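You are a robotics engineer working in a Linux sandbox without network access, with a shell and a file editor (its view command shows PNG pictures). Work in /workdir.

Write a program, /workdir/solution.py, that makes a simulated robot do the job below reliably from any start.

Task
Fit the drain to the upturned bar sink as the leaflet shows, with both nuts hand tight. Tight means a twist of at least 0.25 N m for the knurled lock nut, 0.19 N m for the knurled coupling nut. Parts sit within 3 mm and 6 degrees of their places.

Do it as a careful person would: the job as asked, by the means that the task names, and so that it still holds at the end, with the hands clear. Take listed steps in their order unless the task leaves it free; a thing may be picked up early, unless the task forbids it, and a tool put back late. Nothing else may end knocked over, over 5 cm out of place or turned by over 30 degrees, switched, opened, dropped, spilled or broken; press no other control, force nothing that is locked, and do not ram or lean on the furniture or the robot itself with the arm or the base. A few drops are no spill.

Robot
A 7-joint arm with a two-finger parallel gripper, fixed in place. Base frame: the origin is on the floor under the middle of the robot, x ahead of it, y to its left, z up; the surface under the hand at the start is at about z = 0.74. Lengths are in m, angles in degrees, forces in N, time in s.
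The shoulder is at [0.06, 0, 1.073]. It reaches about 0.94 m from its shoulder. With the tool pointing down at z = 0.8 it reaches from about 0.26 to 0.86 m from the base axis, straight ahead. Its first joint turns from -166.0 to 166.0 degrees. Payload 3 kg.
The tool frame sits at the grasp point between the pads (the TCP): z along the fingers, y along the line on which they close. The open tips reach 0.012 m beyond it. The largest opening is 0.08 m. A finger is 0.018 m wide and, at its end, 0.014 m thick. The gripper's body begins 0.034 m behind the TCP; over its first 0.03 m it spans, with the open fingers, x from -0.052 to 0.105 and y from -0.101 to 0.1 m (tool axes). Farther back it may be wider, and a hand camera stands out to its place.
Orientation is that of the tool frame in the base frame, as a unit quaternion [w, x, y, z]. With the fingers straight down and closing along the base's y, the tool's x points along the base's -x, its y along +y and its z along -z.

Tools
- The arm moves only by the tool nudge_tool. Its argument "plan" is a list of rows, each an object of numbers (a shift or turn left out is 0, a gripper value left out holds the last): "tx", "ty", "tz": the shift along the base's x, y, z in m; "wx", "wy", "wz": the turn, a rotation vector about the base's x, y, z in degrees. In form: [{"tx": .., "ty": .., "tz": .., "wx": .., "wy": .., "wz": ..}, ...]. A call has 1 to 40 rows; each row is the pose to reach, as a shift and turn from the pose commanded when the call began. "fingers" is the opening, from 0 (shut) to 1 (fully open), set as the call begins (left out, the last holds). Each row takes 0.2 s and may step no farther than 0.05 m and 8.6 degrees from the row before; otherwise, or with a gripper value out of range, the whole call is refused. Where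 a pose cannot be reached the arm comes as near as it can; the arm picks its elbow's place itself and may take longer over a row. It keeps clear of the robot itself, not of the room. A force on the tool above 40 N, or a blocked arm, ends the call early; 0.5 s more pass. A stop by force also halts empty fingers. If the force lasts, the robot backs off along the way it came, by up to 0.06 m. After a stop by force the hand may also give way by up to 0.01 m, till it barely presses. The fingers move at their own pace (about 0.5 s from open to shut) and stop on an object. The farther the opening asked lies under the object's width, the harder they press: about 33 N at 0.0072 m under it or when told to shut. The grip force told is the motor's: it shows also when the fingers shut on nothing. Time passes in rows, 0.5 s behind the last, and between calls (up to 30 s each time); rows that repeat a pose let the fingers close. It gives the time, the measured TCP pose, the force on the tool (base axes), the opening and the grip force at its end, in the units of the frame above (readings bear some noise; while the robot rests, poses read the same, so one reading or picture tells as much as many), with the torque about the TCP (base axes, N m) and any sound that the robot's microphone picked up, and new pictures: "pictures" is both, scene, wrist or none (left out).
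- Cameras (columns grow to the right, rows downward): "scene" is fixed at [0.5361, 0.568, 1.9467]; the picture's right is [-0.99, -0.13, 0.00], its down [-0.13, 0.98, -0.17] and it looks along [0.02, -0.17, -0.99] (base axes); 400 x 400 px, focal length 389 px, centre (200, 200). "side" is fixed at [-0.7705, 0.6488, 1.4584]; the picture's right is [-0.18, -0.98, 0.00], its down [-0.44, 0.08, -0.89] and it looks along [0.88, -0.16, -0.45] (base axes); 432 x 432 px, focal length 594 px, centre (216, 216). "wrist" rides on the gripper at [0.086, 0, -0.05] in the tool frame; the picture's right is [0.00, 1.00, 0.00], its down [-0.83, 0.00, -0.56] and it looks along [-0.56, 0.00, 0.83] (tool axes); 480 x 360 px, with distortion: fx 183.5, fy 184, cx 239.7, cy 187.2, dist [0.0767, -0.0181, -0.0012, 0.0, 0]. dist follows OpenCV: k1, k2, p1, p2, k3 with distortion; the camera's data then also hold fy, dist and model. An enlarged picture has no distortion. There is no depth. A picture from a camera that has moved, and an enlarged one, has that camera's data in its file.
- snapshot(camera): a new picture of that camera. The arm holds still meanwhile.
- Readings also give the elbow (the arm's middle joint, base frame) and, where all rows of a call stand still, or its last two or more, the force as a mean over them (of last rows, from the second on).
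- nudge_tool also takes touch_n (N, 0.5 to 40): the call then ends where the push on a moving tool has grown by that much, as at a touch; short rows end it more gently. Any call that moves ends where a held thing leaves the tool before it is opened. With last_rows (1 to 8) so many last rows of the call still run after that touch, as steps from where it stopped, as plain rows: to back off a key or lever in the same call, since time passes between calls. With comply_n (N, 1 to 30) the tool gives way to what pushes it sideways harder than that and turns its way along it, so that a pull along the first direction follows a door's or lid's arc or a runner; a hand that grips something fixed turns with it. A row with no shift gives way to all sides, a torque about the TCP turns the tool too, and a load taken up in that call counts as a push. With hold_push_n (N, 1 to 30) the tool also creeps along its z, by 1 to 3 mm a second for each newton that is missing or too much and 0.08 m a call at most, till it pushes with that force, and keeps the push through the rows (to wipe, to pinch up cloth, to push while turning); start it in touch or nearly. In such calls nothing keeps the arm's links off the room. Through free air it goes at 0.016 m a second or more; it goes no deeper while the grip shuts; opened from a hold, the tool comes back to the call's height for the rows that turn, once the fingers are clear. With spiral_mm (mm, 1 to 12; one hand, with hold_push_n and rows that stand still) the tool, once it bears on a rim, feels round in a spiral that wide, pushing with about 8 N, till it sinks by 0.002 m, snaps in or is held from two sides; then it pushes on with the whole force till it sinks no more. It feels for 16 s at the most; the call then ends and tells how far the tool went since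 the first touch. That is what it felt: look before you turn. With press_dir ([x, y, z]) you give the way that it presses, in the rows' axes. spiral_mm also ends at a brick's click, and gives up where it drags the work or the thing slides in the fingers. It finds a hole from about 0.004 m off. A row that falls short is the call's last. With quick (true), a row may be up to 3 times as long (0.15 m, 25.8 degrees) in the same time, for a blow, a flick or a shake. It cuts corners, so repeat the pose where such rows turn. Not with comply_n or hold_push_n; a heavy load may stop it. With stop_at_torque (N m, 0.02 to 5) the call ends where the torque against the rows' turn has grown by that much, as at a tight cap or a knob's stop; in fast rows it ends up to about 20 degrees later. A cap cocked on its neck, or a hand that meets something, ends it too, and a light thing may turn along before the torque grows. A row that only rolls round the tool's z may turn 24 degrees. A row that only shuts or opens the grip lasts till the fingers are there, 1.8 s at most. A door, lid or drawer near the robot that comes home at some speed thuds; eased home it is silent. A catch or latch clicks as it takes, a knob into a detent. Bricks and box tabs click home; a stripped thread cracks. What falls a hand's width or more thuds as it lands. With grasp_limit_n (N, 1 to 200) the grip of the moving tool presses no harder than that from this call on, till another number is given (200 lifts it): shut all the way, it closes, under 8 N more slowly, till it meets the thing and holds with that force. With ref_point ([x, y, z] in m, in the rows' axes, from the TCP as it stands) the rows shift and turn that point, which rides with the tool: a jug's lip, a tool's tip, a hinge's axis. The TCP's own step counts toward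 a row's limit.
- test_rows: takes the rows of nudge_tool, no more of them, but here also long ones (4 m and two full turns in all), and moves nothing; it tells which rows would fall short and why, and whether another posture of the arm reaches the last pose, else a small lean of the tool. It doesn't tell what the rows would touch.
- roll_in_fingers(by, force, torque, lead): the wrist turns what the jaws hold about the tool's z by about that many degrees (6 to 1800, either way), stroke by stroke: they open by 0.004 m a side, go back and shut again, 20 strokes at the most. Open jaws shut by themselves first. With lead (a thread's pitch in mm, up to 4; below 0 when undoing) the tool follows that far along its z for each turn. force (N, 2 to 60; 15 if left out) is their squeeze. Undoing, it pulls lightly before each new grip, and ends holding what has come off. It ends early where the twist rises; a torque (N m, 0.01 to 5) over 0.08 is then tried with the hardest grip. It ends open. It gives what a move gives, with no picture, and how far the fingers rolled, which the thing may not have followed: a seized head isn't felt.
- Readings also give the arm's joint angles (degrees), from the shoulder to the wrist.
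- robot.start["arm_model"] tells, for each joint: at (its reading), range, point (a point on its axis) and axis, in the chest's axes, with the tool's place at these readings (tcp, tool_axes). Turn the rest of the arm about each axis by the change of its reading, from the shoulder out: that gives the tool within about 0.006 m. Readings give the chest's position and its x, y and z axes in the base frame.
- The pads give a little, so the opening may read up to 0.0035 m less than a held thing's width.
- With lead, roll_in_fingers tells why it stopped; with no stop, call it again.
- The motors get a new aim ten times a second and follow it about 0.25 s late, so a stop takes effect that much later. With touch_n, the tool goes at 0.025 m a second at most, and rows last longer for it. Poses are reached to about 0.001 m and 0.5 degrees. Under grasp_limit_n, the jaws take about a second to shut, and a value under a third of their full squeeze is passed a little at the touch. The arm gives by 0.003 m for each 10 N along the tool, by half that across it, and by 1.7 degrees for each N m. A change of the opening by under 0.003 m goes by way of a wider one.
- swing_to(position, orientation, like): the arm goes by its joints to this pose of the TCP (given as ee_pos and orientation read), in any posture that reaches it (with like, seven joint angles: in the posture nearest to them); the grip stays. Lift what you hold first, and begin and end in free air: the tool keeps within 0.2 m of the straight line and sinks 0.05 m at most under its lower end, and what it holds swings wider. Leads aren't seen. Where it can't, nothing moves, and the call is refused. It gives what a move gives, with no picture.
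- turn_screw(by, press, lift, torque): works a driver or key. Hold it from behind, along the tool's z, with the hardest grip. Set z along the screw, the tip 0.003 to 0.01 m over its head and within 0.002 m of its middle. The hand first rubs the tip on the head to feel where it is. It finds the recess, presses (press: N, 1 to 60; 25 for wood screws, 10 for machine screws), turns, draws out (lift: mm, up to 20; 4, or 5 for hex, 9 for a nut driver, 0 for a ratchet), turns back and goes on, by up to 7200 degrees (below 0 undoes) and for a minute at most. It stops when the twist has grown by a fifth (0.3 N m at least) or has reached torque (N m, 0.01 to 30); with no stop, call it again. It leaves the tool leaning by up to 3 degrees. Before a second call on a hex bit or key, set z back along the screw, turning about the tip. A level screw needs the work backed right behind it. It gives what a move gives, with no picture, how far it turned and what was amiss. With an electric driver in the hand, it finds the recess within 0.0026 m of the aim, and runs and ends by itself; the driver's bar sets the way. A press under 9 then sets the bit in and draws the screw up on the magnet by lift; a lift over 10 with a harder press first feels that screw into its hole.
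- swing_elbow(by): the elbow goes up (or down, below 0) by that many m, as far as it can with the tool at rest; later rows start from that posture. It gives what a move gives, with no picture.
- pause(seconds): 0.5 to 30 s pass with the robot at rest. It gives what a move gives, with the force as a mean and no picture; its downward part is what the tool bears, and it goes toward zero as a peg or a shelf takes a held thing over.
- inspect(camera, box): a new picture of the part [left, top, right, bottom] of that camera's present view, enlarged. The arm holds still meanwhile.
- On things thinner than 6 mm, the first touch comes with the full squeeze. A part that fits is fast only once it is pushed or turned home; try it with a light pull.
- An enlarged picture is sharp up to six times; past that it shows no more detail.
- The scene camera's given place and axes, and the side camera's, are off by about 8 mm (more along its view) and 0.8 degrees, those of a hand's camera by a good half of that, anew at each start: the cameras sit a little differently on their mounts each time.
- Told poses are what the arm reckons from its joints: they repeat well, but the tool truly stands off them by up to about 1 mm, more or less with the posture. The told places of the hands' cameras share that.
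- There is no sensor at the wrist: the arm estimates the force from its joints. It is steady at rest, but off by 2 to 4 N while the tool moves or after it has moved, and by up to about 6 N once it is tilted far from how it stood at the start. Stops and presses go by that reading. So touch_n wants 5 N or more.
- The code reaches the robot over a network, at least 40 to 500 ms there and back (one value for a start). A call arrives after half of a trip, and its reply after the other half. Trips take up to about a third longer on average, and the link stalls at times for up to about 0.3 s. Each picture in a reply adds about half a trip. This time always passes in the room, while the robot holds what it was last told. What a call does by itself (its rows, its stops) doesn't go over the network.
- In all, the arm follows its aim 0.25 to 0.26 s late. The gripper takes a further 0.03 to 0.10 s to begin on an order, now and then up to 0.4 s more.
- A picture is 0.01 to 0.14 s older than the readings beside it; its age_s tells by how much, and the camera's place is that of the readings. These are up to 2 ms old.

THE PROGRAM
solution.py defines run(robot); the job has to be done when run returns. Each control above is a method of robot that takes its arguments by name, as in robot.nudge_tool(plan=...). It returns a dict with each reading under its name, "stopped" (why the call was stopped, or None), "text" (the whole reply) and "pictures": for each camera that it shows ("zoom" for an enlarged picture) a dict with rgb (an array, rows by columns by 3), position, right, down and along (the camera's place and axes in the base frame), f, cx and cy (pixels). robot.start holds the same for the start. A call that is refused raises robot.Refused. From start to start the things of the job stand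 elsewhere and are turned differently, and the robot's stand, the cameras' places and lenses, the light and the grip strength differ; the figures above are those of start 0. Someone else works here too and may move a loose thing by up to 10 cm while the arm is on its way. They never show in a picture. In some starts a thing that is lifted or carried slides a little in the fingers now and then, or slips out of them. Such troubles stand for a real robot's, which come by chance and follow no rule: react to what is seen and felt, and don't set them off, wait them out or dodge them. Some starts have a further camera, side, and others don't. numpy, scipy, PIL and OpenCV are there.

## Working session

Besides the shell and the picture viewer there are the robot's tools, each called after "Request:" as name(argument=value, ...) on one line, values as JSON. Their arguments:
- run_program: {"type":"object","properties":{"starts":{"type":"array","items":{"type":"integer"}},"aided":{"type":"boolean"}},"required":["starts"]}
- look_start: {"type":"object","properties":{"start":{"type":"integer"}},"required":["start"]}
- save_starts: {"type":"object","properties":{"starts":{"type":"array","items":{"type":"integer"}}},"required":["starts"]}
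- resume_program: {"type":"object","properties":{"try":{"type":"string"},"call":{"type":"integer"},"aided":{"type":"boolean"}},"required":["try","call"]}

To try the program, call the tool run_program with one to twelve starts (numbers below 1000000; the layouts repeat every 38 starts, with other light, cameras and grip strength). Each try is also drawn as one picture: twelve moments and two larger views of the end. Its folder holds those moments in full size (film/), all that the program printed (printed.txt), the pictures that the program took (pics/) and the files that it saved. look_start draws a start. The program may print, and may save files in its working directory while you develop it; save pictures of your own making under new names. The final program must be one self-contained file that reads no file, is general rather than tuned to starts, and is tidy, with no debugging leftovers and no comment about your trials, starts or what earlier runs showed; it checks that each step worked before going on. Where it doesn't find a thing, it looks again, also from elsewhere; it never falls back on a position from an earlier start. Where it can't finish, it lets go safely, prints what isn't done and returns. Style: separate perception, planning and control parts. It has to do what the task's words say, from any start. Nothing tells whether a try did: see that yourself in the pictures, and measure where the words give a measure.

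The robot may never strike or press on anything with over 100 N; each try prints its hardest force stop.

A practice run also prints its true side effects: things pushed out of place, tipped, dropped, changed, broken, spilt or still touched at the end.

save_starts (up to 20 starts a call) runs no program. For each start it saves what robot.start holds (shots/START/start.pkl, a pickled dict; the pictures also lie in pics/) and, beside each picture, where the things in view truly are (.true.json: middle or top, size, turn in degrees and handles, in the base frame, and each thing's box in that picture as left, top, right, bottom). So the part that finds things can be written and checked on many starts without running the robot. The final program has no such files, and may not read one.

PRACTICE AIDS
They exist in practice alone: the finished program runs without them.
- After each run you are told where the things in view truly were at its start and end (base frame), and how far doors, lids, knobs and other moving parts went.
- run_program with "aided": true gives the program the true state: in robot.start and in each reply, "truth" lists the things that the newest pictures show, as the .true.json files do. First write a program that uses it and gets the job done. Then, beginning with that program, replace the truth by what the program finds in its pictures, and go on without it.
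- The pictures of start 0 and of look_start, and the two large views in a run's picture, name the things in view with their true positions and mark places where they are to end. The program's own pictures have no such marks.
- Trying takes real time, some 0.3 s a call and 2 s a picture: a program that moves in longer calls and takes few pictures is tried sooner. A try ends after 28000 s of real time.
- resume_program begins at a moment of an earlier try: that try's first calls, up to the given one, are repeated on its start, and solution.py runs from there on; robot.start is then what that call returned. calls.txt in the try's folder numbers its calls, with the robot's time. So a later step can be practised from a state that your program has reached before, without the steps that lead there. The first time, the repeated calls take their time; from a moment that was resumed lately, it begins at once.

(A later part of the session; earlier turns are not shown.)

```bash
cd /workdir && cat src/c_plan.py
```

```text
# ======================================================================================
# Planning
# ======================================================================================

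def hand_axes(yaw, lean=0.0):
    """The tool's axes with the hand camera facing yaw and the fingers leaning forward that way."""
    return turn(yaw * UP) @ turn([0, -lean, 0]) @ np.diag([-1.0, 1.0, -1.0])


class Kinematics:
    """The arm's joints, from the model that the robot gives of itself."""
    MARGIN = 4.0

    def __init__(self, start):
        model, chest = start["arm_model"], np.array(start["chest position"])
        self.at = np.array(model["at"], float)
        self.low, self.high = np.array(model["range"], float).T + [[self.MARGIN], [-self.MARGIN]]
        self.points = np.array(model["point"]) + chest
        self.axes = unit(model["axis"])
        self.tool = Pose(np.array(model["tcp"]) + chest, Rotation.from_matrix(np.array(model["tool_axes"]).T).as_matrix())
        self.shoulder = self.points[1]

    def forward(self, joints):
        """The tool's pose, and a point on each joint's axis with that axis."""
        rotations = turn(self.axes * (joints - self.at)[:, None])
        link, points, axes = upright(np.zeros(3)), [], []
        for point, axis, rotation in zip(self.points, self.axes, rotations):
            points.append(link.to_world(point))
            axes.append(link.R @ axis)
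            link = link @ Pose(point - rotation @ point, rotation)
        return link @ self.tool, np.array(points), np.array(axes)

    def solve(self, pose, like):
        """Joint angles near like that reach the pose with the elbow up, or None."""
        joints = np.array(like, float)
        low = np.maximum(self.low, [-360, -360, -360, 31, -360, -360, -360])
        for count in range(60):
            tool, points, axes = self.forward(joints)
            error = np.r_[pose.p - tool.p, 0.3 * np.radians(rotvec_of(pose.R @ tool.R.T))]
            if np.linalg.norm(error) < 0.3 * MM and count > 4:
                return joints
            jacobian = np.vstack([np.cross(axes, tool.p - points).T, 0.3 * axes.T])
            jacobian[:, (joints <= low) | (joints >= self.high)] *= 0.2
            inverse = jacobian.T @ np.linalg.inv(jacobian @ jacobian.T + 2e-4 * np.eye(6))
            ease = np.zeros(7)
            ease[2] = -0.5 * np.radians(joints[2]) * (count < 12)
            step = np.degrees(inverse @ error + ease - inverse @ (jacobian @ ease))
            joints = np.clip(joints + step * min(1, 20 / (np.abs(step).max() + 1e-9)), low, self.high)
        return None

    def posture(self, pose):
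        """The plain posture for a pose: elbow up, forearm toward the wrist. None if out of reach."""
        wrist = pose.p - 0.21 * pose.axis
        first = azimuth(wrist - self.shoulder)
        yaw = azimuth(np.cross(pose.R[:, 1], UP))
        last = wrap(first - yaw + 45) - 45
        return self.solve(pose, [first, 25, 0, 100, 0, 55, np.clip(last, self.low[6], self.high[6])])


class Scene:
    """What stands where. The bench's frame is the sink's first, with y away from the robot."""
    BOARD = np.array([[-440, -180], [440, 160]]) * MM
    TABLE = np.array([[-800, -225], [455, 500]]) * MM
    TILE = 0.06

    def __init__(self, sink):
        self.sink = sink
        self.bench = sink if sink.R[:, 1] @ sink.p > 0 else sink.turned(turn(180 * UP), sink.p)
        self.board_z = sink.p[2] - SINK.HEIGHT
        self.over_parts = self.board_z + TAILPIECE.height + 0.015
        self.loose = {}
        self.fitted = {}
        self.rails = []

    def on_axis(self, part, foot):
        """The pose of a part on the spud's axis with its foot that high over the mouth."""
        return upright(self.sink.p + (foot + part.height / 2) * UP)

    def foot(self, part, pose):
        """How high over the spud's mouth the middle of the part's foot is."""
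        return pose.p[2] - part.height / 2 - self.sink.p[2]

    def note_fitted(self, part, pose):
        self.fitted[part] = self.sink.inverse() @ pose

    def note(self, sighting):
        """Takes a sighting of a loose part in place of those that it contradicts."""
        part, place = sighting.shape, sighting.pose.p
        self.loose = {shape: old for shape, old in self.loose.items() if not clash(old, sighting)}
        self.loose[part] = sighting
        if part in THIN_RINGS and abs(place[2] - part.height / 2 - self.board_z - RAILS_HEIGHT) < 3.5 * MM:
            self.rails = [pose for pose in self.rails if apart(pose.p, place) > 0.03]
            self.rails.append(Pose(flat(place) + self.board_z * UP, self.bench.R))

    def things(self, but=()):
        everything = [(part, seen.pose) for part, seen in self.loose.items()] + [(RAILS, pose) for pose in self.rails]
        everything += [(part, self.sink @ pose) for part, pose in self.fitted.items()]
        return [(shape, pose) for shape, pose in everything if shape not in but]

    def within(self, points, bounds, margin=0.0):
        q = self.bench.to_local(points)[..., :2]
        return ((q > bounds[0] + margin) & (q < bounds[1] - margin)).all(axis=-1)

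    def screens(self, *but):
        """What may hide other things from a camera."""
        return [(SINK, self.sink)] + [(s, p) for s, p in self.things(but) if s is TAILPIECE or s in self.fitted]

    def ground(self, points):
        """The height of the surface under the points."""
        out = np.abs(self.sink.to_local(points)[..., :2]).max(axis=-1)
        z = np.where(self.within(points, self.BOARD), self.board_z, self.board_z - SINK.BOARD_THICKNESS)
        z = np.where(out < 141 * MM, self.board_z + 2 * MM, z)
        return np.where(out < 100 * MM, self.sink.p[2] - SINK.SPUD_HEIGHT, z)

    def floor(self, middle, half, with_top):
        """Points spread over where a part may rest within half of the middle."""
        points = self.sink.to_world(lattice((0.7, 0.4, 0), self.TILE))
        out = np.abs(self.sink.to_local(points)[:, :2]).max(axis=1)
        points = points[((out > 0.15) | with_top) & self.within(points, self.TABLE, -self.TILE / 2)]
        points = points[np.abs((points - middle) @ self.bench.R)[:, :2].max(axis=1) < half + self.TILE / 2]
        return np.c_[points[:, :2], self.ground(points)]

    def room(self, points, but=()):
        """The least distance of the points from all that stands up from the ground."""
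        q, b = self.sink.to_local(points), self.bench.to_local(points)
        over_top, off_axis = q[:, 2] + SINK.SPUD_HEIGHT, np.hypot(q[:, 0], q[:, 1])
        corner = np.abs(q[:, :2]) - (0.079 - 0.11 * np.minimum(over_top, 0))[:, None]
        height = points[:, 2] - self.board_z
        bowl = np.where(over_top < -2 * MM, outside(*corner.T) - 0.025, np.inf)
        spud = np.minimum(outside(off_axis - 0.019, q[:, 2]), outside(off_axis - 0.023, q[:, 2] + 0.024))
        leaflet = outside(0.9 * (0.19 + 0.45 * height - b[:, 1]), -0.03 - b[:, 0], height - 0.3)
        tray = outside(b[:, 0] + 0.5, height - 0.07)
        others = [shape.distance(pose.to_local(points)) for shape, pose in self.things(but)]
        return float(np.min([bowl, spud, leaflet, tray] + others))

    def headroom(self, points):
        return float((points[:, 2] - self.ground(points)).min())


BODY_POINTS = np.vstack([block.surface(7 * MM) for block in BODY_BLOCKS[:-1]] + [BODY_BLOCKS[-1].surface(15 * MM)])


@functools.lru_cache(maxsize=64)
def finger_points(gap):
    return np.vstack([block.surface(4 * MM) for block in finger_blocks(gap)])


def hand_points(gap):
    return np.vstack([BODY_POINTS, finger_points(gap)])


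def tip_depth(lean):
    """How far under the grasp point the fingertips reach when the hand leans."""
    return TIP * np.cos(np.radians(lean)) + 9.5 * MM * abs(np.sin(np.radians(lean)))


@dataclass
class Grasp:
    pose: Pose
    width: float
    opening: float
    hover: Pose


class Planner:
    """Chooses the hand's poses and the ways between them."""
    WRIST_REACH = 0.712
    SPINS = np.arange(-105, 196, 15)
    LEANS = (0, 8, -8, 15, -15, 22, -22, -30, -38, -46, -54, -62)

    def __init__(self, kinematics, scene):
        self.kinematics, self.scene = kinematics, scene
        self.shoulder = kinematics.shoulder

    def bearing(self, point):
        return azimuth(point - self.shoulder)

    def polar(self, pose):
        """A hand's pose as its radius, bearing, height, spin from that bearing, and tip."""
        level = pose.R @ hand_axes(0).T
        yaw = np.degrees(2 * np.arctan2(*Rotation.from_matrix(level).as_quat()[2:]))
        bearing = self.bearing(pose.p)
        return np.r_[apart(pose.p, self.shoulder), bearing, pose.p[2], wrap(yaw - bearing - 45) + 45,
                     rotvec_of(turn(-yaw * UP) @ level)[:2]]

    def from_polar(self, polar):
        radius, bearing, z, spin, *tip = polar
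        return Pose(flat(self.shoulder) + radius * heading(bearing) + z * UP,
                    turn((bearing + spin) * UP) @ turn([*tip, 0]) @ hand_axes(0))

    def spin(self, pose):
        return self.polar(pose)[3]

    def wrist(self, pose):
        """About where the middle of the wrist is."""
        flange = pose.p - 0.207 * pose.axis
        out = flange - self.shoulder
        return flange - 0.088 * unit(out - (out @ pose.axis) * pose.axis)

    def overreach(self, pose):
        """How much farther from the shoulder the wrist would have to be than it easily goes."""
        return max(0.0, np.linalg.norm(self.wrist(pose) - self.shoulder) - self.WRIST_REACH)

    def within_reach(self, pose):
        """The pose, drawn in toward the robot as far as the arm's reach asks."""
        for _ in range(4):
            pose = pose.shifted(-self.overreach(pose) * heading(self.bearing(pose.p)))
        return pose

    def reaches(self, pose):
        """Whether the arm gets there with its links clear of the scene."""
        joints = self.kinematics.posture(pose) if self.overreach(pose) < 0.012 else None
        if joints is None:
            return False
        points = self.kinematics.forward(joints)[1]
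        return self.clears_links(np.vstack([np.linspace(points[3], points[5], 8), pose.p - 0.207 * pose.axis]))

    def clears_links(self, middles):
        """Whether there is room for the arm's thick links round these points."""
        over_bowl = SINK.BOWL.distance(self.scene.sink.to_local(middles)).min()
        return min(self.scene.room(middles), self.scene.headroom(middles), over_bowl) > 0.07

    def clearance(self, poses, points, but=()):
        return min(min(self.scene.room(q, but), self.scene.headroom(q)) for q in (p.to_world(points) for p in poses))

    def between(self, start, goal):
        a, b = self.polar(start), self.polar(goal)
        change = np.abs(b - a)
        length = np.linalg.norm([change[0], np.radians(change[1]) * max(a[0], b[0]), change[2]])
        turned = np.linalg.norm([b[1] + b[3] - a[1] - a[3], *change[4:]])
        count = int(max(length / 0.03, turned / 7)) + 1
        return [self.from_polar(a + (b - a) * k / count) for k in range(1, count)] + [goal]

    def route(self, start, goal, points):
        """Poses from start to goal that keep the points (tool frame) clear: up, round and down."""
        least = min(self.clearance([start, goal], points), 4 * MM) - MM
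        near = apart(start.p, goal.p) < 0.03 and np.linalg.norm(rotvec_of(goal.R @ start.R.T)) < 20
        if near and self.clearance(self.between(start, goal), points) > least:
            return self.between(start, goal)
        for z in np.arange(min(start.p[2], goal.p[2]), 1.3, 0.015):
            a, b = (self.within_reach(p.shifted((z - p.p[2]) * UP)) if z > p.p[2] else p for p in (start, goal))
            across = [a] + [self.within_reach(pose) for pose in self.between(a, b)[:-1]] + [b]
            lowest = min(pose.to_world(points)[:, 2].min() for pose in across)
            if (lowest > self.scene.over_parts and self.clearance(across, points) > 0.018
                    and self.clears_links(np.array([self.wrist(pose) for pose in across]))):
                up, down = self.between(start, a), self.between(b, goal)
                if self.clearance(up + down, points) > least:
                    return up + across[1:] + down
        raise NoWay("there is no clear way")

    def lookout(self, start, target, height, shown):
        """A pose that high over the target for the hand camera. shown tells what share a pose has in view."""
        options, points = [], hand_points(FULL_GAP)
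        for spin in (0, 45, -45, 90, -90, 135, 180):
            yaw = self.bearing(target) + spin
            pose = Pose(target + height * UP + (0.064 - 0.45 * height) * heading(yaw), hand_axes(yaw))
            while self.clearance([self.within_reach(pose)], points) < 0.025:
                pose = pose.shifted(0.01 * UP)
            pose = self.within_reach(pose)
            cost = (5 * (1 - shown(pose)) + np.linalg.norm(pose.p - target) / height
                    + abs(spin) / 400 + abs(spin - self.spin(start)) / 600)
            options.append((cost, pose))
        return self.first_reached(options, lambda pose: [pose], "there is no place to look from")

    def first_reached(self, options, poses_of, trouble):
        for _, option in sorted(options, key=lambda option: option[0]):
            if all(self.reaches(pose) for pose in poses_of(option)):
                return option
        raise NoWay(trouble)

    def grasps_from_above(self, part, pose):
        """Ways to take a part that stands the right way up, each with its cost. The soft gasket is taken by its wall."""
        handling = HANDLING[part]
        axis = top_side(part, pose) if tilt(part, pose) > 5 else UP
        wall = part.radius - handling.width / 2
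        grips = [(0, -wall, 6 * MM), (0, wall, 6 * MM)] if part is GASKET else [(0, 0, 14 * MM), (0.7, 0, 7 * MM)]
        for spin, lean, (cost, aside, play) in itertools.product(self.SPINS, self.LEANS, grips):
            R = turn_onto(UP, axis) @ hand_axes(self.bearing(pose.p) + spin, lean)
            hand = Pose(pose.p + (handling.toe + tip_depth(lean) - part.height / 2) * axis + aside * R[:, 1], R)
            hover = hand.shifted((part.height - handling.toe + 0.022) * axis)
            yield cost + abs(lean) / 10, Grasp(hand, handling.width, handling.width + play, hover)

    def grasps_across(self, part, pose):
        """Ways to take a part that has toppled, each with its cost: the less the hand can then turn it up, the more."""
        width, least, most = (HANDLING[part].width, -79, 40) if part is TAILPIECE else (2 * part.radius, -50, 22)
        hold = pose.to_world(max(0.0, part.height / 2 - 0.022) * UP)
        ground = pose.p[2] - part.depth(pose.axis)
        for spin in np.arange(-112, 204, 7):
            yaw = self.bearing(hold) + spin
            ahead, aside = pose.axis @ heading(yaw), abs(pose.axis @ heading(yaw + 90))
            either_way = part in WIDE_RINGS or tilt(part, pose) > 150
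            for lean in self.LEANS if aside < 0.35 else ():
                sweep = max(lean - least, most - lean) if either_way else lean - least if ahead < 0 else most - lean
                hand = Pose(flat(hold) + max(hold[2], ground + tip_depth(lean) + 1.5 * MM) * UP, hand_axes(yaw, lean))
                cost = max(0, min(90, tilt(part, pose)) - sweep) / 4 + abs(lean) / 30 + 10 * aside
                yield cost, Grasp(hand, width, width + 0.016, hand.shifted((part.radius + 0.03) * UP))

    def grasp(self, start, part, pose, shunned=()):
        """The best way to take the part. shunned: hand poses that were blocked."""
        options = []
        for cost, grasp in (self.grasps_across if has_toppled(part, pose) else self.grasps_from_above)(part, pose):
            hand, spin = grasp.pose, self.spin(grasp.pose)
            body_room = self.clearance([hand], BODY_POINTS) if self.overreach(hand) < 0.012 else 0
            blocks = sum(abs(hand.R[:, 1] @ other.R[:, 1]) > 0.9 and apart(hand.p, other.p) < 0.06 for other in shunned)
            if body_room < 4 * MM or blocks > 2:
                continue
            room = self.scene.room(hand.to_world(finger_points(grasp.opening)), (part, RAILS) if part is GASKET else (part,))
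            cost += (abs(spin - 30) / 150 + abs(spin - self.spin(start)) / 300 + self.overreach(hand) / 0.003
                     + 3 * max(0, 1 - room / 0.007) + 4 * max(0, 1 - body_room / 0.022) + 4 * blocks)
            if room > 0.5 * MM:
                options.append((cost, grasp))
        return self.first_reached(options, lambda grasp: [grasp.pose, grasp.hover], "there is no way to take it")

    def drawing_in(self, part, pose):
        """The open hand's way to put one finger into a ring that it cannot take, and slide it to a better place."""
        bearing, options = self.bearing(pose.p), []
        for spin, lean, side in itertools.product(self.SPINS, self.LEANS, (-1, 1)):
            R = hand_axes(bearing + spin, lean)
            tip = flat(pose.p) - 8 * MM * heading(bearing) + (self.scene.ground(pose.p) + MM + tip_depth(lean)) * UP
            hand = Pose(tip - flat(R @ [0, side * (FULL_GAP / 2 + 7 * MM), TIP]), R)
            for swing in range(-90, 91, 30) if self.overreach(hand) < 5 * MM else ():
                slide = [-length * heading(bearing + swing) for length in (0, 0.02, 0.04, 0.06)]
                ring = np.vstack([pose.to_world(part.frame()) + shift for shift in slide[1:]])
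                if self.scene.room(ring, (part,)) < 4 * MM or np.ptp(self.scene.ground(ring)) > MM:
                    continue
                way = [hand.shifted(0.035 * UP)] + [hand.shifted(shift) for shift in slide]
                room = min(self.clearance(way[1:], BODY_POINTS),
                           *(self.scene.room(step.to_world(finger_points(FULL_GAP)), (part,)) for step in way[1:]))
                if room > 5 * MM:
                    options.append((4 * max(0, 1 - room / 0.022) + self.overreach(hand) / 0.003 + abs(swing) / 60, way))
        return self.first_reached(options, list, "there is no way to take it or to draw it nearer")

    def setting_up(self, start, part, held, gap):
        """The hand's pose that sets a toppled part on a free spot of the board, as upright as the hand can lean."""
        stands = []
        for lean in range(-79, 41, 2):
            hand = Pose(np.zeros(3), hand_axes(0, lean))
            rest = part.depth((hand @ held).axis) - (hand @ held).p[2]
            height = max(rest, MM - hand.to_world(finger_points(gap))[:, 2].min(),
                         6 * MM - hand.to_world(BODY_POINTS)[:, 2].min())
            if height < rest + 5 * MM:
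                stands.append((tilt(part, hand @ held), lean, height))
        if not stands:
            raise NoWay("it cannot be set up from this hold")
        _, lean, height = min(stands)
        options, points = [], hand_points(gap + 0.012)
        for spot in self.scene.floor(start.p, 0.8, False):
            if self.scene.within(spot, Scene.BOARD, 0.05) and self.scene.room(spot[None] + 0.02 * UP) > 0.06:
                for swing in (0, -30, 30, -60, -90):
                    hand = Pose(spot + height * UP, hand_axes(self.bearing(spot) + (165 if lean < 0 else 15) + swing, lean))
                    room = self.scene.room(hand.to_world(points))
                    if room > 0.02 and apart(spot, self.shoulder) < 0.76:
                        options.append((apart(spot, start.p) / 0.15 + abs(swing) / 60 + max(0, 2 - room / 0.03), hand))
        return self.first_reached(options, lambda hand: [hand], "there is no free spot to set it up")

    def presenting(self, part, held, axes, target):
        """The hand's pose, with about those axes, that has the held part upright at the target."""
        axes = turn_onto(top_side(part, Pose(target, axes) @ held), UP) @ axes
        return Pose(target - axes @ held.p, axes)

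    def lowest_foot(self, part, held, axes, gap):
        """How far down the axis the hand can take the part's foot."""
        handling, fingers = HANDLING[part], finger_points(gap)
        for foot in np.arange(handling.seat - 1.5 * MM, handling.entry + 0.015, MM):
            hand = self.presenting(part, held, axes, self.scene.on_axis(part, foot).p)
            if self.clearance([hand], fingers) > 0.5 * MM and self.clearance([hand], BODY_POINTS) > 3 * MM:
                return foot
        return np.inf

    def placing(self, start, part, held, gap):
        """The hand's axes for setting the held part on the spud."""
        handling, options = HANDLING[part], []
        level = self.presenting(part, held, start.R, self.scene.sink.p)
        for spin in self.SPINS:
            axes = turn((spin - self.spin(level)) * UP) @ level.R
            foot = self.lowest_foot(part, held, axes, gap)
            if np.isfinite(foot):
                poses = [self.presenting(part, held, axes, self.scene.on_axis(part, z).p)
                         for z in (foot, handling.entry + 0.045)]
                options.append((foot / 0.003 + abs(spin - 20) / 100 + abs(spin - self.spin(start)) / 150, poses))
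        return self.first_reached(options, list, "there is no way to set it on")[0].R

    def on_nut(self, part, middle, turned, back=0.0):
        """The hand on a nut that it has turned by that angle, or drawn back from there.

        The lock nut is taken from above. Over the coupling nut stands the tailpiece, so there the hand lies nearly level.
        """
        middle, yaw = middle - PITCH * turned / 360 * UP, self.bearing(middle) - turned
        if part is LOCK_NUT:
            return Pose(middle + (7.5 * MM + back) * UP, hand_axes(yaw + 105))
        return Pose(middle - (3 * MM + back) * heading(yaw - 25) + 3 * MM * UP, hand_axes(yaw + 155, -79))

    def stroke(self, part, middle):
        """The first and last angle of the longest stroke on the nut that the arm can make."""
        for length in range(LONGEST_STROKE[part], 45, -10):
            for first in (0, 10, -10, 20, 30):
                if all(self.reaches(self.on_nut(part, middle, first + share * length)) for share in (0, 0.5, 1)):
                    return first, first + length
        raise NoWay("the hand cannot get round it")

    def pressing(self, part, pose, gap):
        """The hand's way to push the high side of a ring that hangs on the spud outward and down, with one finger."""
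        mouth, high = self.scene.sink.p, -unit(flat(top_side(part, pose)))
        bearing = self.bearing(mouth)
        axes = hand_axes(bearing + wrap(2 * (azimuth(high) + 90 - bearing - 20)) / 2 + 20)
        caught = SINK.SHOULDER + part.height
        stations = [(20.3 * MM, 8 * MM), (20.3 * MM, caught), (24.2 * MM, caught - 4.5 * MM),
                    (24.2 * MM, max(HANDLING[part].seat + part.height, -0.042))]
        return [Pose(mouth + (radius - gap / 2) * high + (tips + TIP) * UP, axes) for radius, tips in stations]
```

```bash
cd /workdir && cat src/d_control.py && cat dev/dbg.py dev/drop.py
```

```text
# ======================================================================================
# Control
# ======================================================================================

class Arm:
    """Moves the hand and keeps the last readings."""
    ROW_TIME = 0.2
    MOST_ROWS = 36

    def __init__(self, robot):
        self.robot = robot
        self.kinematics = Kinematics(robot.start)
        self.read(robot.start)
        self.aim = self.pose

    def read(self, reply):
        w, x, y, z = reply["orientation"]
        self.pose = Pose(np.array(reply["ee_pos"], float), Rotation.from_quat([x, y, z, w]).as_matrix())
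        self.joints = np.array(reply["joint angles"], float)
        self.gap, self.twist = reply["finger_gap"], reply["moment"][2]
        self.stopped, self.text = reply["stopped"], reply.get("text", "")

    def call(self, tool, **arguments):
        try:
            self.read(getattr(self.robot, tool)(**arguments))
        except self.robot.Refused as refusal:
            raise Failure(f"the robot refused: {refusal}") from None
        if "left the tool" in self.text:
            self.aim = self.pose
            raise Slip("it slipped out of the fingers")

    def nudge(self, poses, **options):
        """Runs one row to each pose. Returns whether the last was reached."""
        names = ("tx", "ty", "tz", "wx", "wy", "wz")
        rows = [np.r_[pose.p - self.aim.p, rotvec_of(pose.R @ self.aim.R.T)] for pose in poses]
        self.call("nudge_tool", plan=[dict(zip(names, map(float, row))) for row in rows], **options)
        reached = not self.stopped and "out of reach" not in self.text
        self.aim = poses[-1] if reached else self.pose
        return reached

    def follow(self, waypoints, speed=0.2, spin=40.0, rest=0, **options):
        """Goes through the poses in straight lines. Returns whether nothing stopped it."""
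        path, last = [], self.aim
        for goal in waypoints:
            shift, rotvec = goal.p - last.p, rotvec_of(goal.R @ last.R.T)
            count = int(np.ceil(max(np.linalg.norm(shift) / speed, np.linalg.norm(rotvec) / spin, 1e-6) / self.ROW_TIME))
            path += [Pose(last.p + shift * k / count, turn(rotvec * k / count) @ last.R) for k in range(1, count + 1)]
            last = goal
        while path:
            rows = []
            while path and len(rows) < self.MOST_ROWS and np.linalg.norm(rotvec_of(path[0].R @ self.aim.R.T)) < 150:
                rows.append(path.pop(0))
            if not self.nudge(rows + rows[-1:] * (0 if path else rest), **options):
                return False
        return True

    def shift(self, by, speed=0.05, rest=0, **options):
        return self.follow([self.aim.shifted(by)], speed, rest=rest, **options)

    def resync(self, share=1.0):
        """In free air: takes the measured pose for the commanded one."""
        self.aim = Pose(self.aim.p + share * (self.pose.p - self.aim.p),
                        turn(share * rotvec_of(self.pose.R @ self.aim.R.T)) @ self.aim.R)

    def make_up_miss(self):
        """In free air: goes the rest of the way, where a stop has left the commanded pose in doubt."""
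        goal = self.aim
        if np.linalg.norm(goal.p - self.pose.p) > 1.6 * MM or np.linalg.norm(rotvec_of(goal.R @ self.pose.R.T)) > 1.2:
            self.hold_still(2)
            self.resync()
            self.follow([goal], 0.05, rest=2)

    def settle(self, pose, within=0.3 * MM):
        """Goes exactly to a pose close by. The arm ignores tiny steps, so each try comes in from above."""
        for _ in range(3):
            self.follow([pose.shifted(2 * MM * UP), pose], 0.05, rest=1)
            miss = apart(self.pose.p, pose.p)
            self.resync(0.6)
            if miss < within:
                break

    def raise_elbow(self):
        """In free air: brings back an elbow that has wandered sideways."""
        if abs(self.joints[2]) > 22:
            self.call("swing_elbow", by=0.2)
            self.resync()

    def hold_still(self, rows=3, **options):
        return self.nudge([self.aim] * rows, **options)

    def mean_twist(self, count):
        """The torque about the upright, as the mean of that many readings at rest."""
        readings = []
        for _ in range(count):
            self.hold_still(1)
            readings.append(self.twist)
        return float(np.mean(readings))

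    def open(self, gap=FULL_GAP):
        self.hold_still(3, fingers=float(np.clip(gap / FULL_GAP, 0, 1)))

    def grip(self, force):
        self.hold_still(8, fingers=0.0, grasp_limit_n=float(force))


class Eye:
    """The cameras."""

    def __init__(self, robot, arm):
        self.robot, self.arm = robot, arm
        self.lens = View(self.picture("wrist"))
        self.told_on_tool = arm.pose.inverse() @ self.lens.told
        self.mount = upright(np.zeros(3))

    def picture(self, camera):
        return self.robot.snapshot(camera=camera)["pictures"][camera]

    def hand_screens(self, hand):
        return [(block, hand) for block in finger_blocks(self.arm.gap) + [PALM]]

    def preview(self, hand, screens=()):
        """The hand camera as it would stand with the hand at that pose."""
        return self.lens.seen_from(hand @ self.told_on_tool @ self.mount, self.hand_screens(hand) + list(screens))

    def overviews(self):
        """Whole pictures of the fixed camera and of the hand's."""
        return View(self.picture("scene")), View(self.picture("wrist"), self.mount, self.hand_screens(self.arm.pose))

    def close_up(self, points, screens=()):
        """An enlarged picture of the hand camera round the points."""
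        xy = self.preview(self.arm.pose).project(np.array(points)).clip(0, self.lens.size)
        middle, half = (xy.max(axis=0) + xy.min(axis=0)) / 2, (xy.max(axis=0) - xy.min(axis=0)) / 2
        half = self.lens.size / 2 * np.clip((half / (self.lens.size / 2)).max(), 1 / 6, 1)
        middle = np.clip(middle, half, self.lens.size - half)
        box = [int(v) for v in np.r_[middle - half, middle + half]]
        picture = self.robot.inspect(camera="wrist", box=box)["pictures"]["zoom"]
        return View(picture, self.mount, self.hand_screens(self.arm.pose) + list(screens))




# ---- debugging harness (development only) ----
import pickle as _pk, time as _time, traceback as _tb
np.set_printoptions(precision=1,suppress=True,linewidth=200)
_STD=('t','ee_pos','orientation','contact_force','moment','finger_gap','gripper_force','joint angles','elbow','chest position','chest axes',"joints allow a turn about the tool's z of",'mean force','stops so far')
_log=open('log.txt','w'); _T={}; _state=dict(t=0,n=0,fitter=None); _print=print
def log(*a): _print(*a,file=_log,flush=True)
def print(*a): _print(f"[{_state['t']:.0f}]",*a); log('>>>',*a)
def _note(r):
    for t in r.get('truth',[]) or []: _T[t['name']]=t
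_read=Arm.read
def _r(self,reply): _read(self,reply); self.reply=reply; _state['t']=reply['t']
Arm.read=_r
_call=Arm.call
def _traced(self,tool,**a):
    try: _call(self,tool,**a)
    finally:
        r=self.reply
        o={k:(round(v,3) if isinstance(v,float) else v) for k,v in a.items() if k not in('plan','position','orientation','like')}
        log(f"   [{r['t']:.0f}] {tool[:5]} n{len(a.get('plan',[]))} {o or ''} p{np.round(self.pose.p*1000,1)} F{np.array(r['contact_force'])} Mz{r['moment'][2]} g{self.gap*1000:.1f}/{r['gripper_force']} j3 {self.joints[2]:.0f}",' | '.join(x[:90] for x in r['text'].split('\n') if x.split(':')[0] not in _STD))
Arm.call=_traced
def show(view,items,tag=''):
    im=view.rgb[...,::-1].copy()
    for shape,pose in items:
        for p in visible_outline(view,shape,pose,2*MM)[1]: cv2.circle(im,tuple(np.round(p*8).astype(int)),5,(0,255,0),-1,cv2.LINE_AA,3)
    _state['n']+=1; cv2.imwrite(f"d{_state['n']:03d}_{tag}.jpg",im); return _state['n']
def _desc(s):
    t=_T.get(s.shape.name); p=s.pose.p
    e='' if t is None else f" err{(p-t['centre']-(0.079*UP if s.shape is SINK else 0))*1000} ttilt {t.get('tilt')}"
    return f"{s.shape.name} fit {s.fit:.2f} col {s.colour:.2f} p{p*1000} tilt {angle_between(s.pose.axis,UP):.1f}{e}"
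_depth=[0]
def _wrap(name,many):
    f=globals()[name]
    def g(view,*a,**k):
        _depth[0]+=1; t=_time.time()
        try: r=f(view,*a,**k)
        finally: _depth[0]-=1
        if _depth[0]==0:
            L=r if many else [r]; who=_tb.extract_stack()[-2].name; who=_tb.extract_stack()[-3].name if who=='look_at' else who.strip('<>')
            n=show(view,[(s.shape,s.pose) for s in L],who)
            log(f"  #{n} {who} {_time.time()-t:.1f}s scale {view.scale(L[0].pose.p)*MM if L else 0:.1f}:",('\n      ' if many else '').join(['']+[_desc(s) for s in L]))
        return r
    globals()[name]=g
for _n,_m in (('examine_both_ways',0),('examine',0),('spot_sink',0),('examine_sink',0)): _wrap(_n,_m)
def _meth(cls,name,fmt):
    f=getattr(cls,name)
    def g(self,*a,**k):
        t=_time.time(); r=f(self,*a,**k); log(f"  {name} {_time.time()-t:.1f}s",fmt(self,r,*a)); return r
    setattr(cls,name,g)
_meth(Planner,'grasp',lambda s,r,*a:f"polar {s.polar(r.pose)*[1000,1,1000,1,1,1]} open {r.opening*1000:.0f} body {s.clearance([r.pose],BODY_POINTS)*1000:.0f}")
_meth(Planner,'placing',lambda s,r,*a:f"polar {s.polar(Pose(s.scene.sink.p,r))[3:]}")
_meth(Fitter,'try_twist',lambda s,r,*a:f"TWIST {r:.2f} yaw {[_T[n]['yaw'] for n in (s.part.name,'bar sink') if n in _T]}")
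_meth(Fitter,'check_hold',lambda s,r,*a:f"held {s.held.p*1000} {s.held.axis*57.3}")
_meth(Fitter,'lower',lambda s,r,*a:f"{r} foot {s.scene.foot(s.part,s.arm.pose@s.held)*1000:.1f}")
_meth(Fitter,'measure_sink',lambda s,r,*a:f"mount {s.eye.mount.p*1000} {rotvec_of(s.eye.mount.R)} sink {s.scene.sink.p*1000}")
_sp=spot_part
def spot_part(view,*a):
    _depth[0]+=1; t=_time.time()
    try: r=_sp(view,*a)
    finally: _depth[0]-=1
    L=[s for s in r if s.score>LEAST_SCORE]
    if L: log(f"  spot {_time.time()-t:.1f}s sc {view.scale(L[0].pose.p)*MM:.1f}",'; '.join(f"{s.shape.name[-8:]} {s.fit:.2f}/{s.colour:.1f} {s.pose.p*1000} T{angle_between(s.pose.axis,UP):.0f}" for s in L))
    return r
Fitter.look_at.__defaults__=(examine,)
_meth(Planner,'setting_up',lambda s,r,*a:f"polar {s.polar(r)*[1000,1,1000,1,1,1]} tilt {tilt(a[1],r@a[2]):.0f}")
_meth(Planner,'drawing_in',lambda s,r,*a:f"polar {s.polar(r[1])*[1000,1,1000,1,1,1]} slide {(r[-1].p-r[1].p)*1000}")
_meth(Fitter,'scan',lambda s,r,*a:"SCAN "+'; '.join(f"{p.name[-8:]} {x.score:.2f}" for p,x in s.scene.loose.items()))
_run=run
def run(robot):
    _note(robot.start)
    for tool in ('snapshot','inspect'):
        def wrapf(f):
            def g(**a):
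                r=f(**a); _note(r); return r
            return g
        setattr(robot,tool,wrapf(getattr(robot,tool)))
    t=_time.time()
    try: _run(robot)
    except Exception: log(_tb.format_exc()); raise
    finally: log('real time',_time.time()-t)


# ---- development: forced drops ----
_place=Fitter.place; _dropped=set(); DROP=PARTS; SKIP=()
def _dropping(self,part):
    if part in _dropped or part not in DROP or _state.get('plain'): return _place(self,part)
    _dropped.add(part); rng=_state['rng']
    axes=self.planner.placing(self.arm.aim,part,self.held,self.arm.gap)
    goal=self.planner.presenting(part,self.held,axes,self.aim_point(part,HANDLING[part].entry+0.045))
    route=self.planner.route(self.arm.aim,goal,np.vstack([hand_points(self.arm.gap),self.held.to_world(part.frame())]))
    k0=min(i for i,p in enumerate(route) if p.p[2]>0.875); route=route+route[-1:]*2
    k=int(rng.integers(k0,max(k0+1,len(route)-4)))
    self.arm.follow(route[:k+1])
    tipped=self.arm.aim.shifted(0.03*UP); tipped=tipped.turned(turn(rng.uniform(5,35)*heading(rng.uniform(0,360))),tipped.p)
    self.arm.follow([tipped])
    self.arm.nudge([tipped.shifted((route[k+2].p-route[k].p)*f) for f in (0.5,1,1)],fingers=1.0)
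    self.arm.follow([route[k+2].shifted(0.03*UP)])
    self.eye.picture('scene'); t=_T.get(part.name); log('DROPPED',part.name,t and (t['centre'],t.get('tilt')))
    raise Slip("forced drop")
Fitter.place=_dropping
_run0=_run
def _run(robot):
    p=robot.start['ee_pos']; _state['rng']=np.random.default_rng(int(1e4*(p[0]+p[1]+p[2])))
    if abs(p[0]-0.3815)+abs(p[1]-0.2103)<0.001:
        _state['plain']=True; return _run0(robot)
    f=Fitter(robot); f.measure_sink()
    for part in PARTS:
        if part in SKIP: continue
        try: f.fit(part); print('OK',part.name)
        except Failure as e: print('FAILED',part.name,e); f.held=None
```

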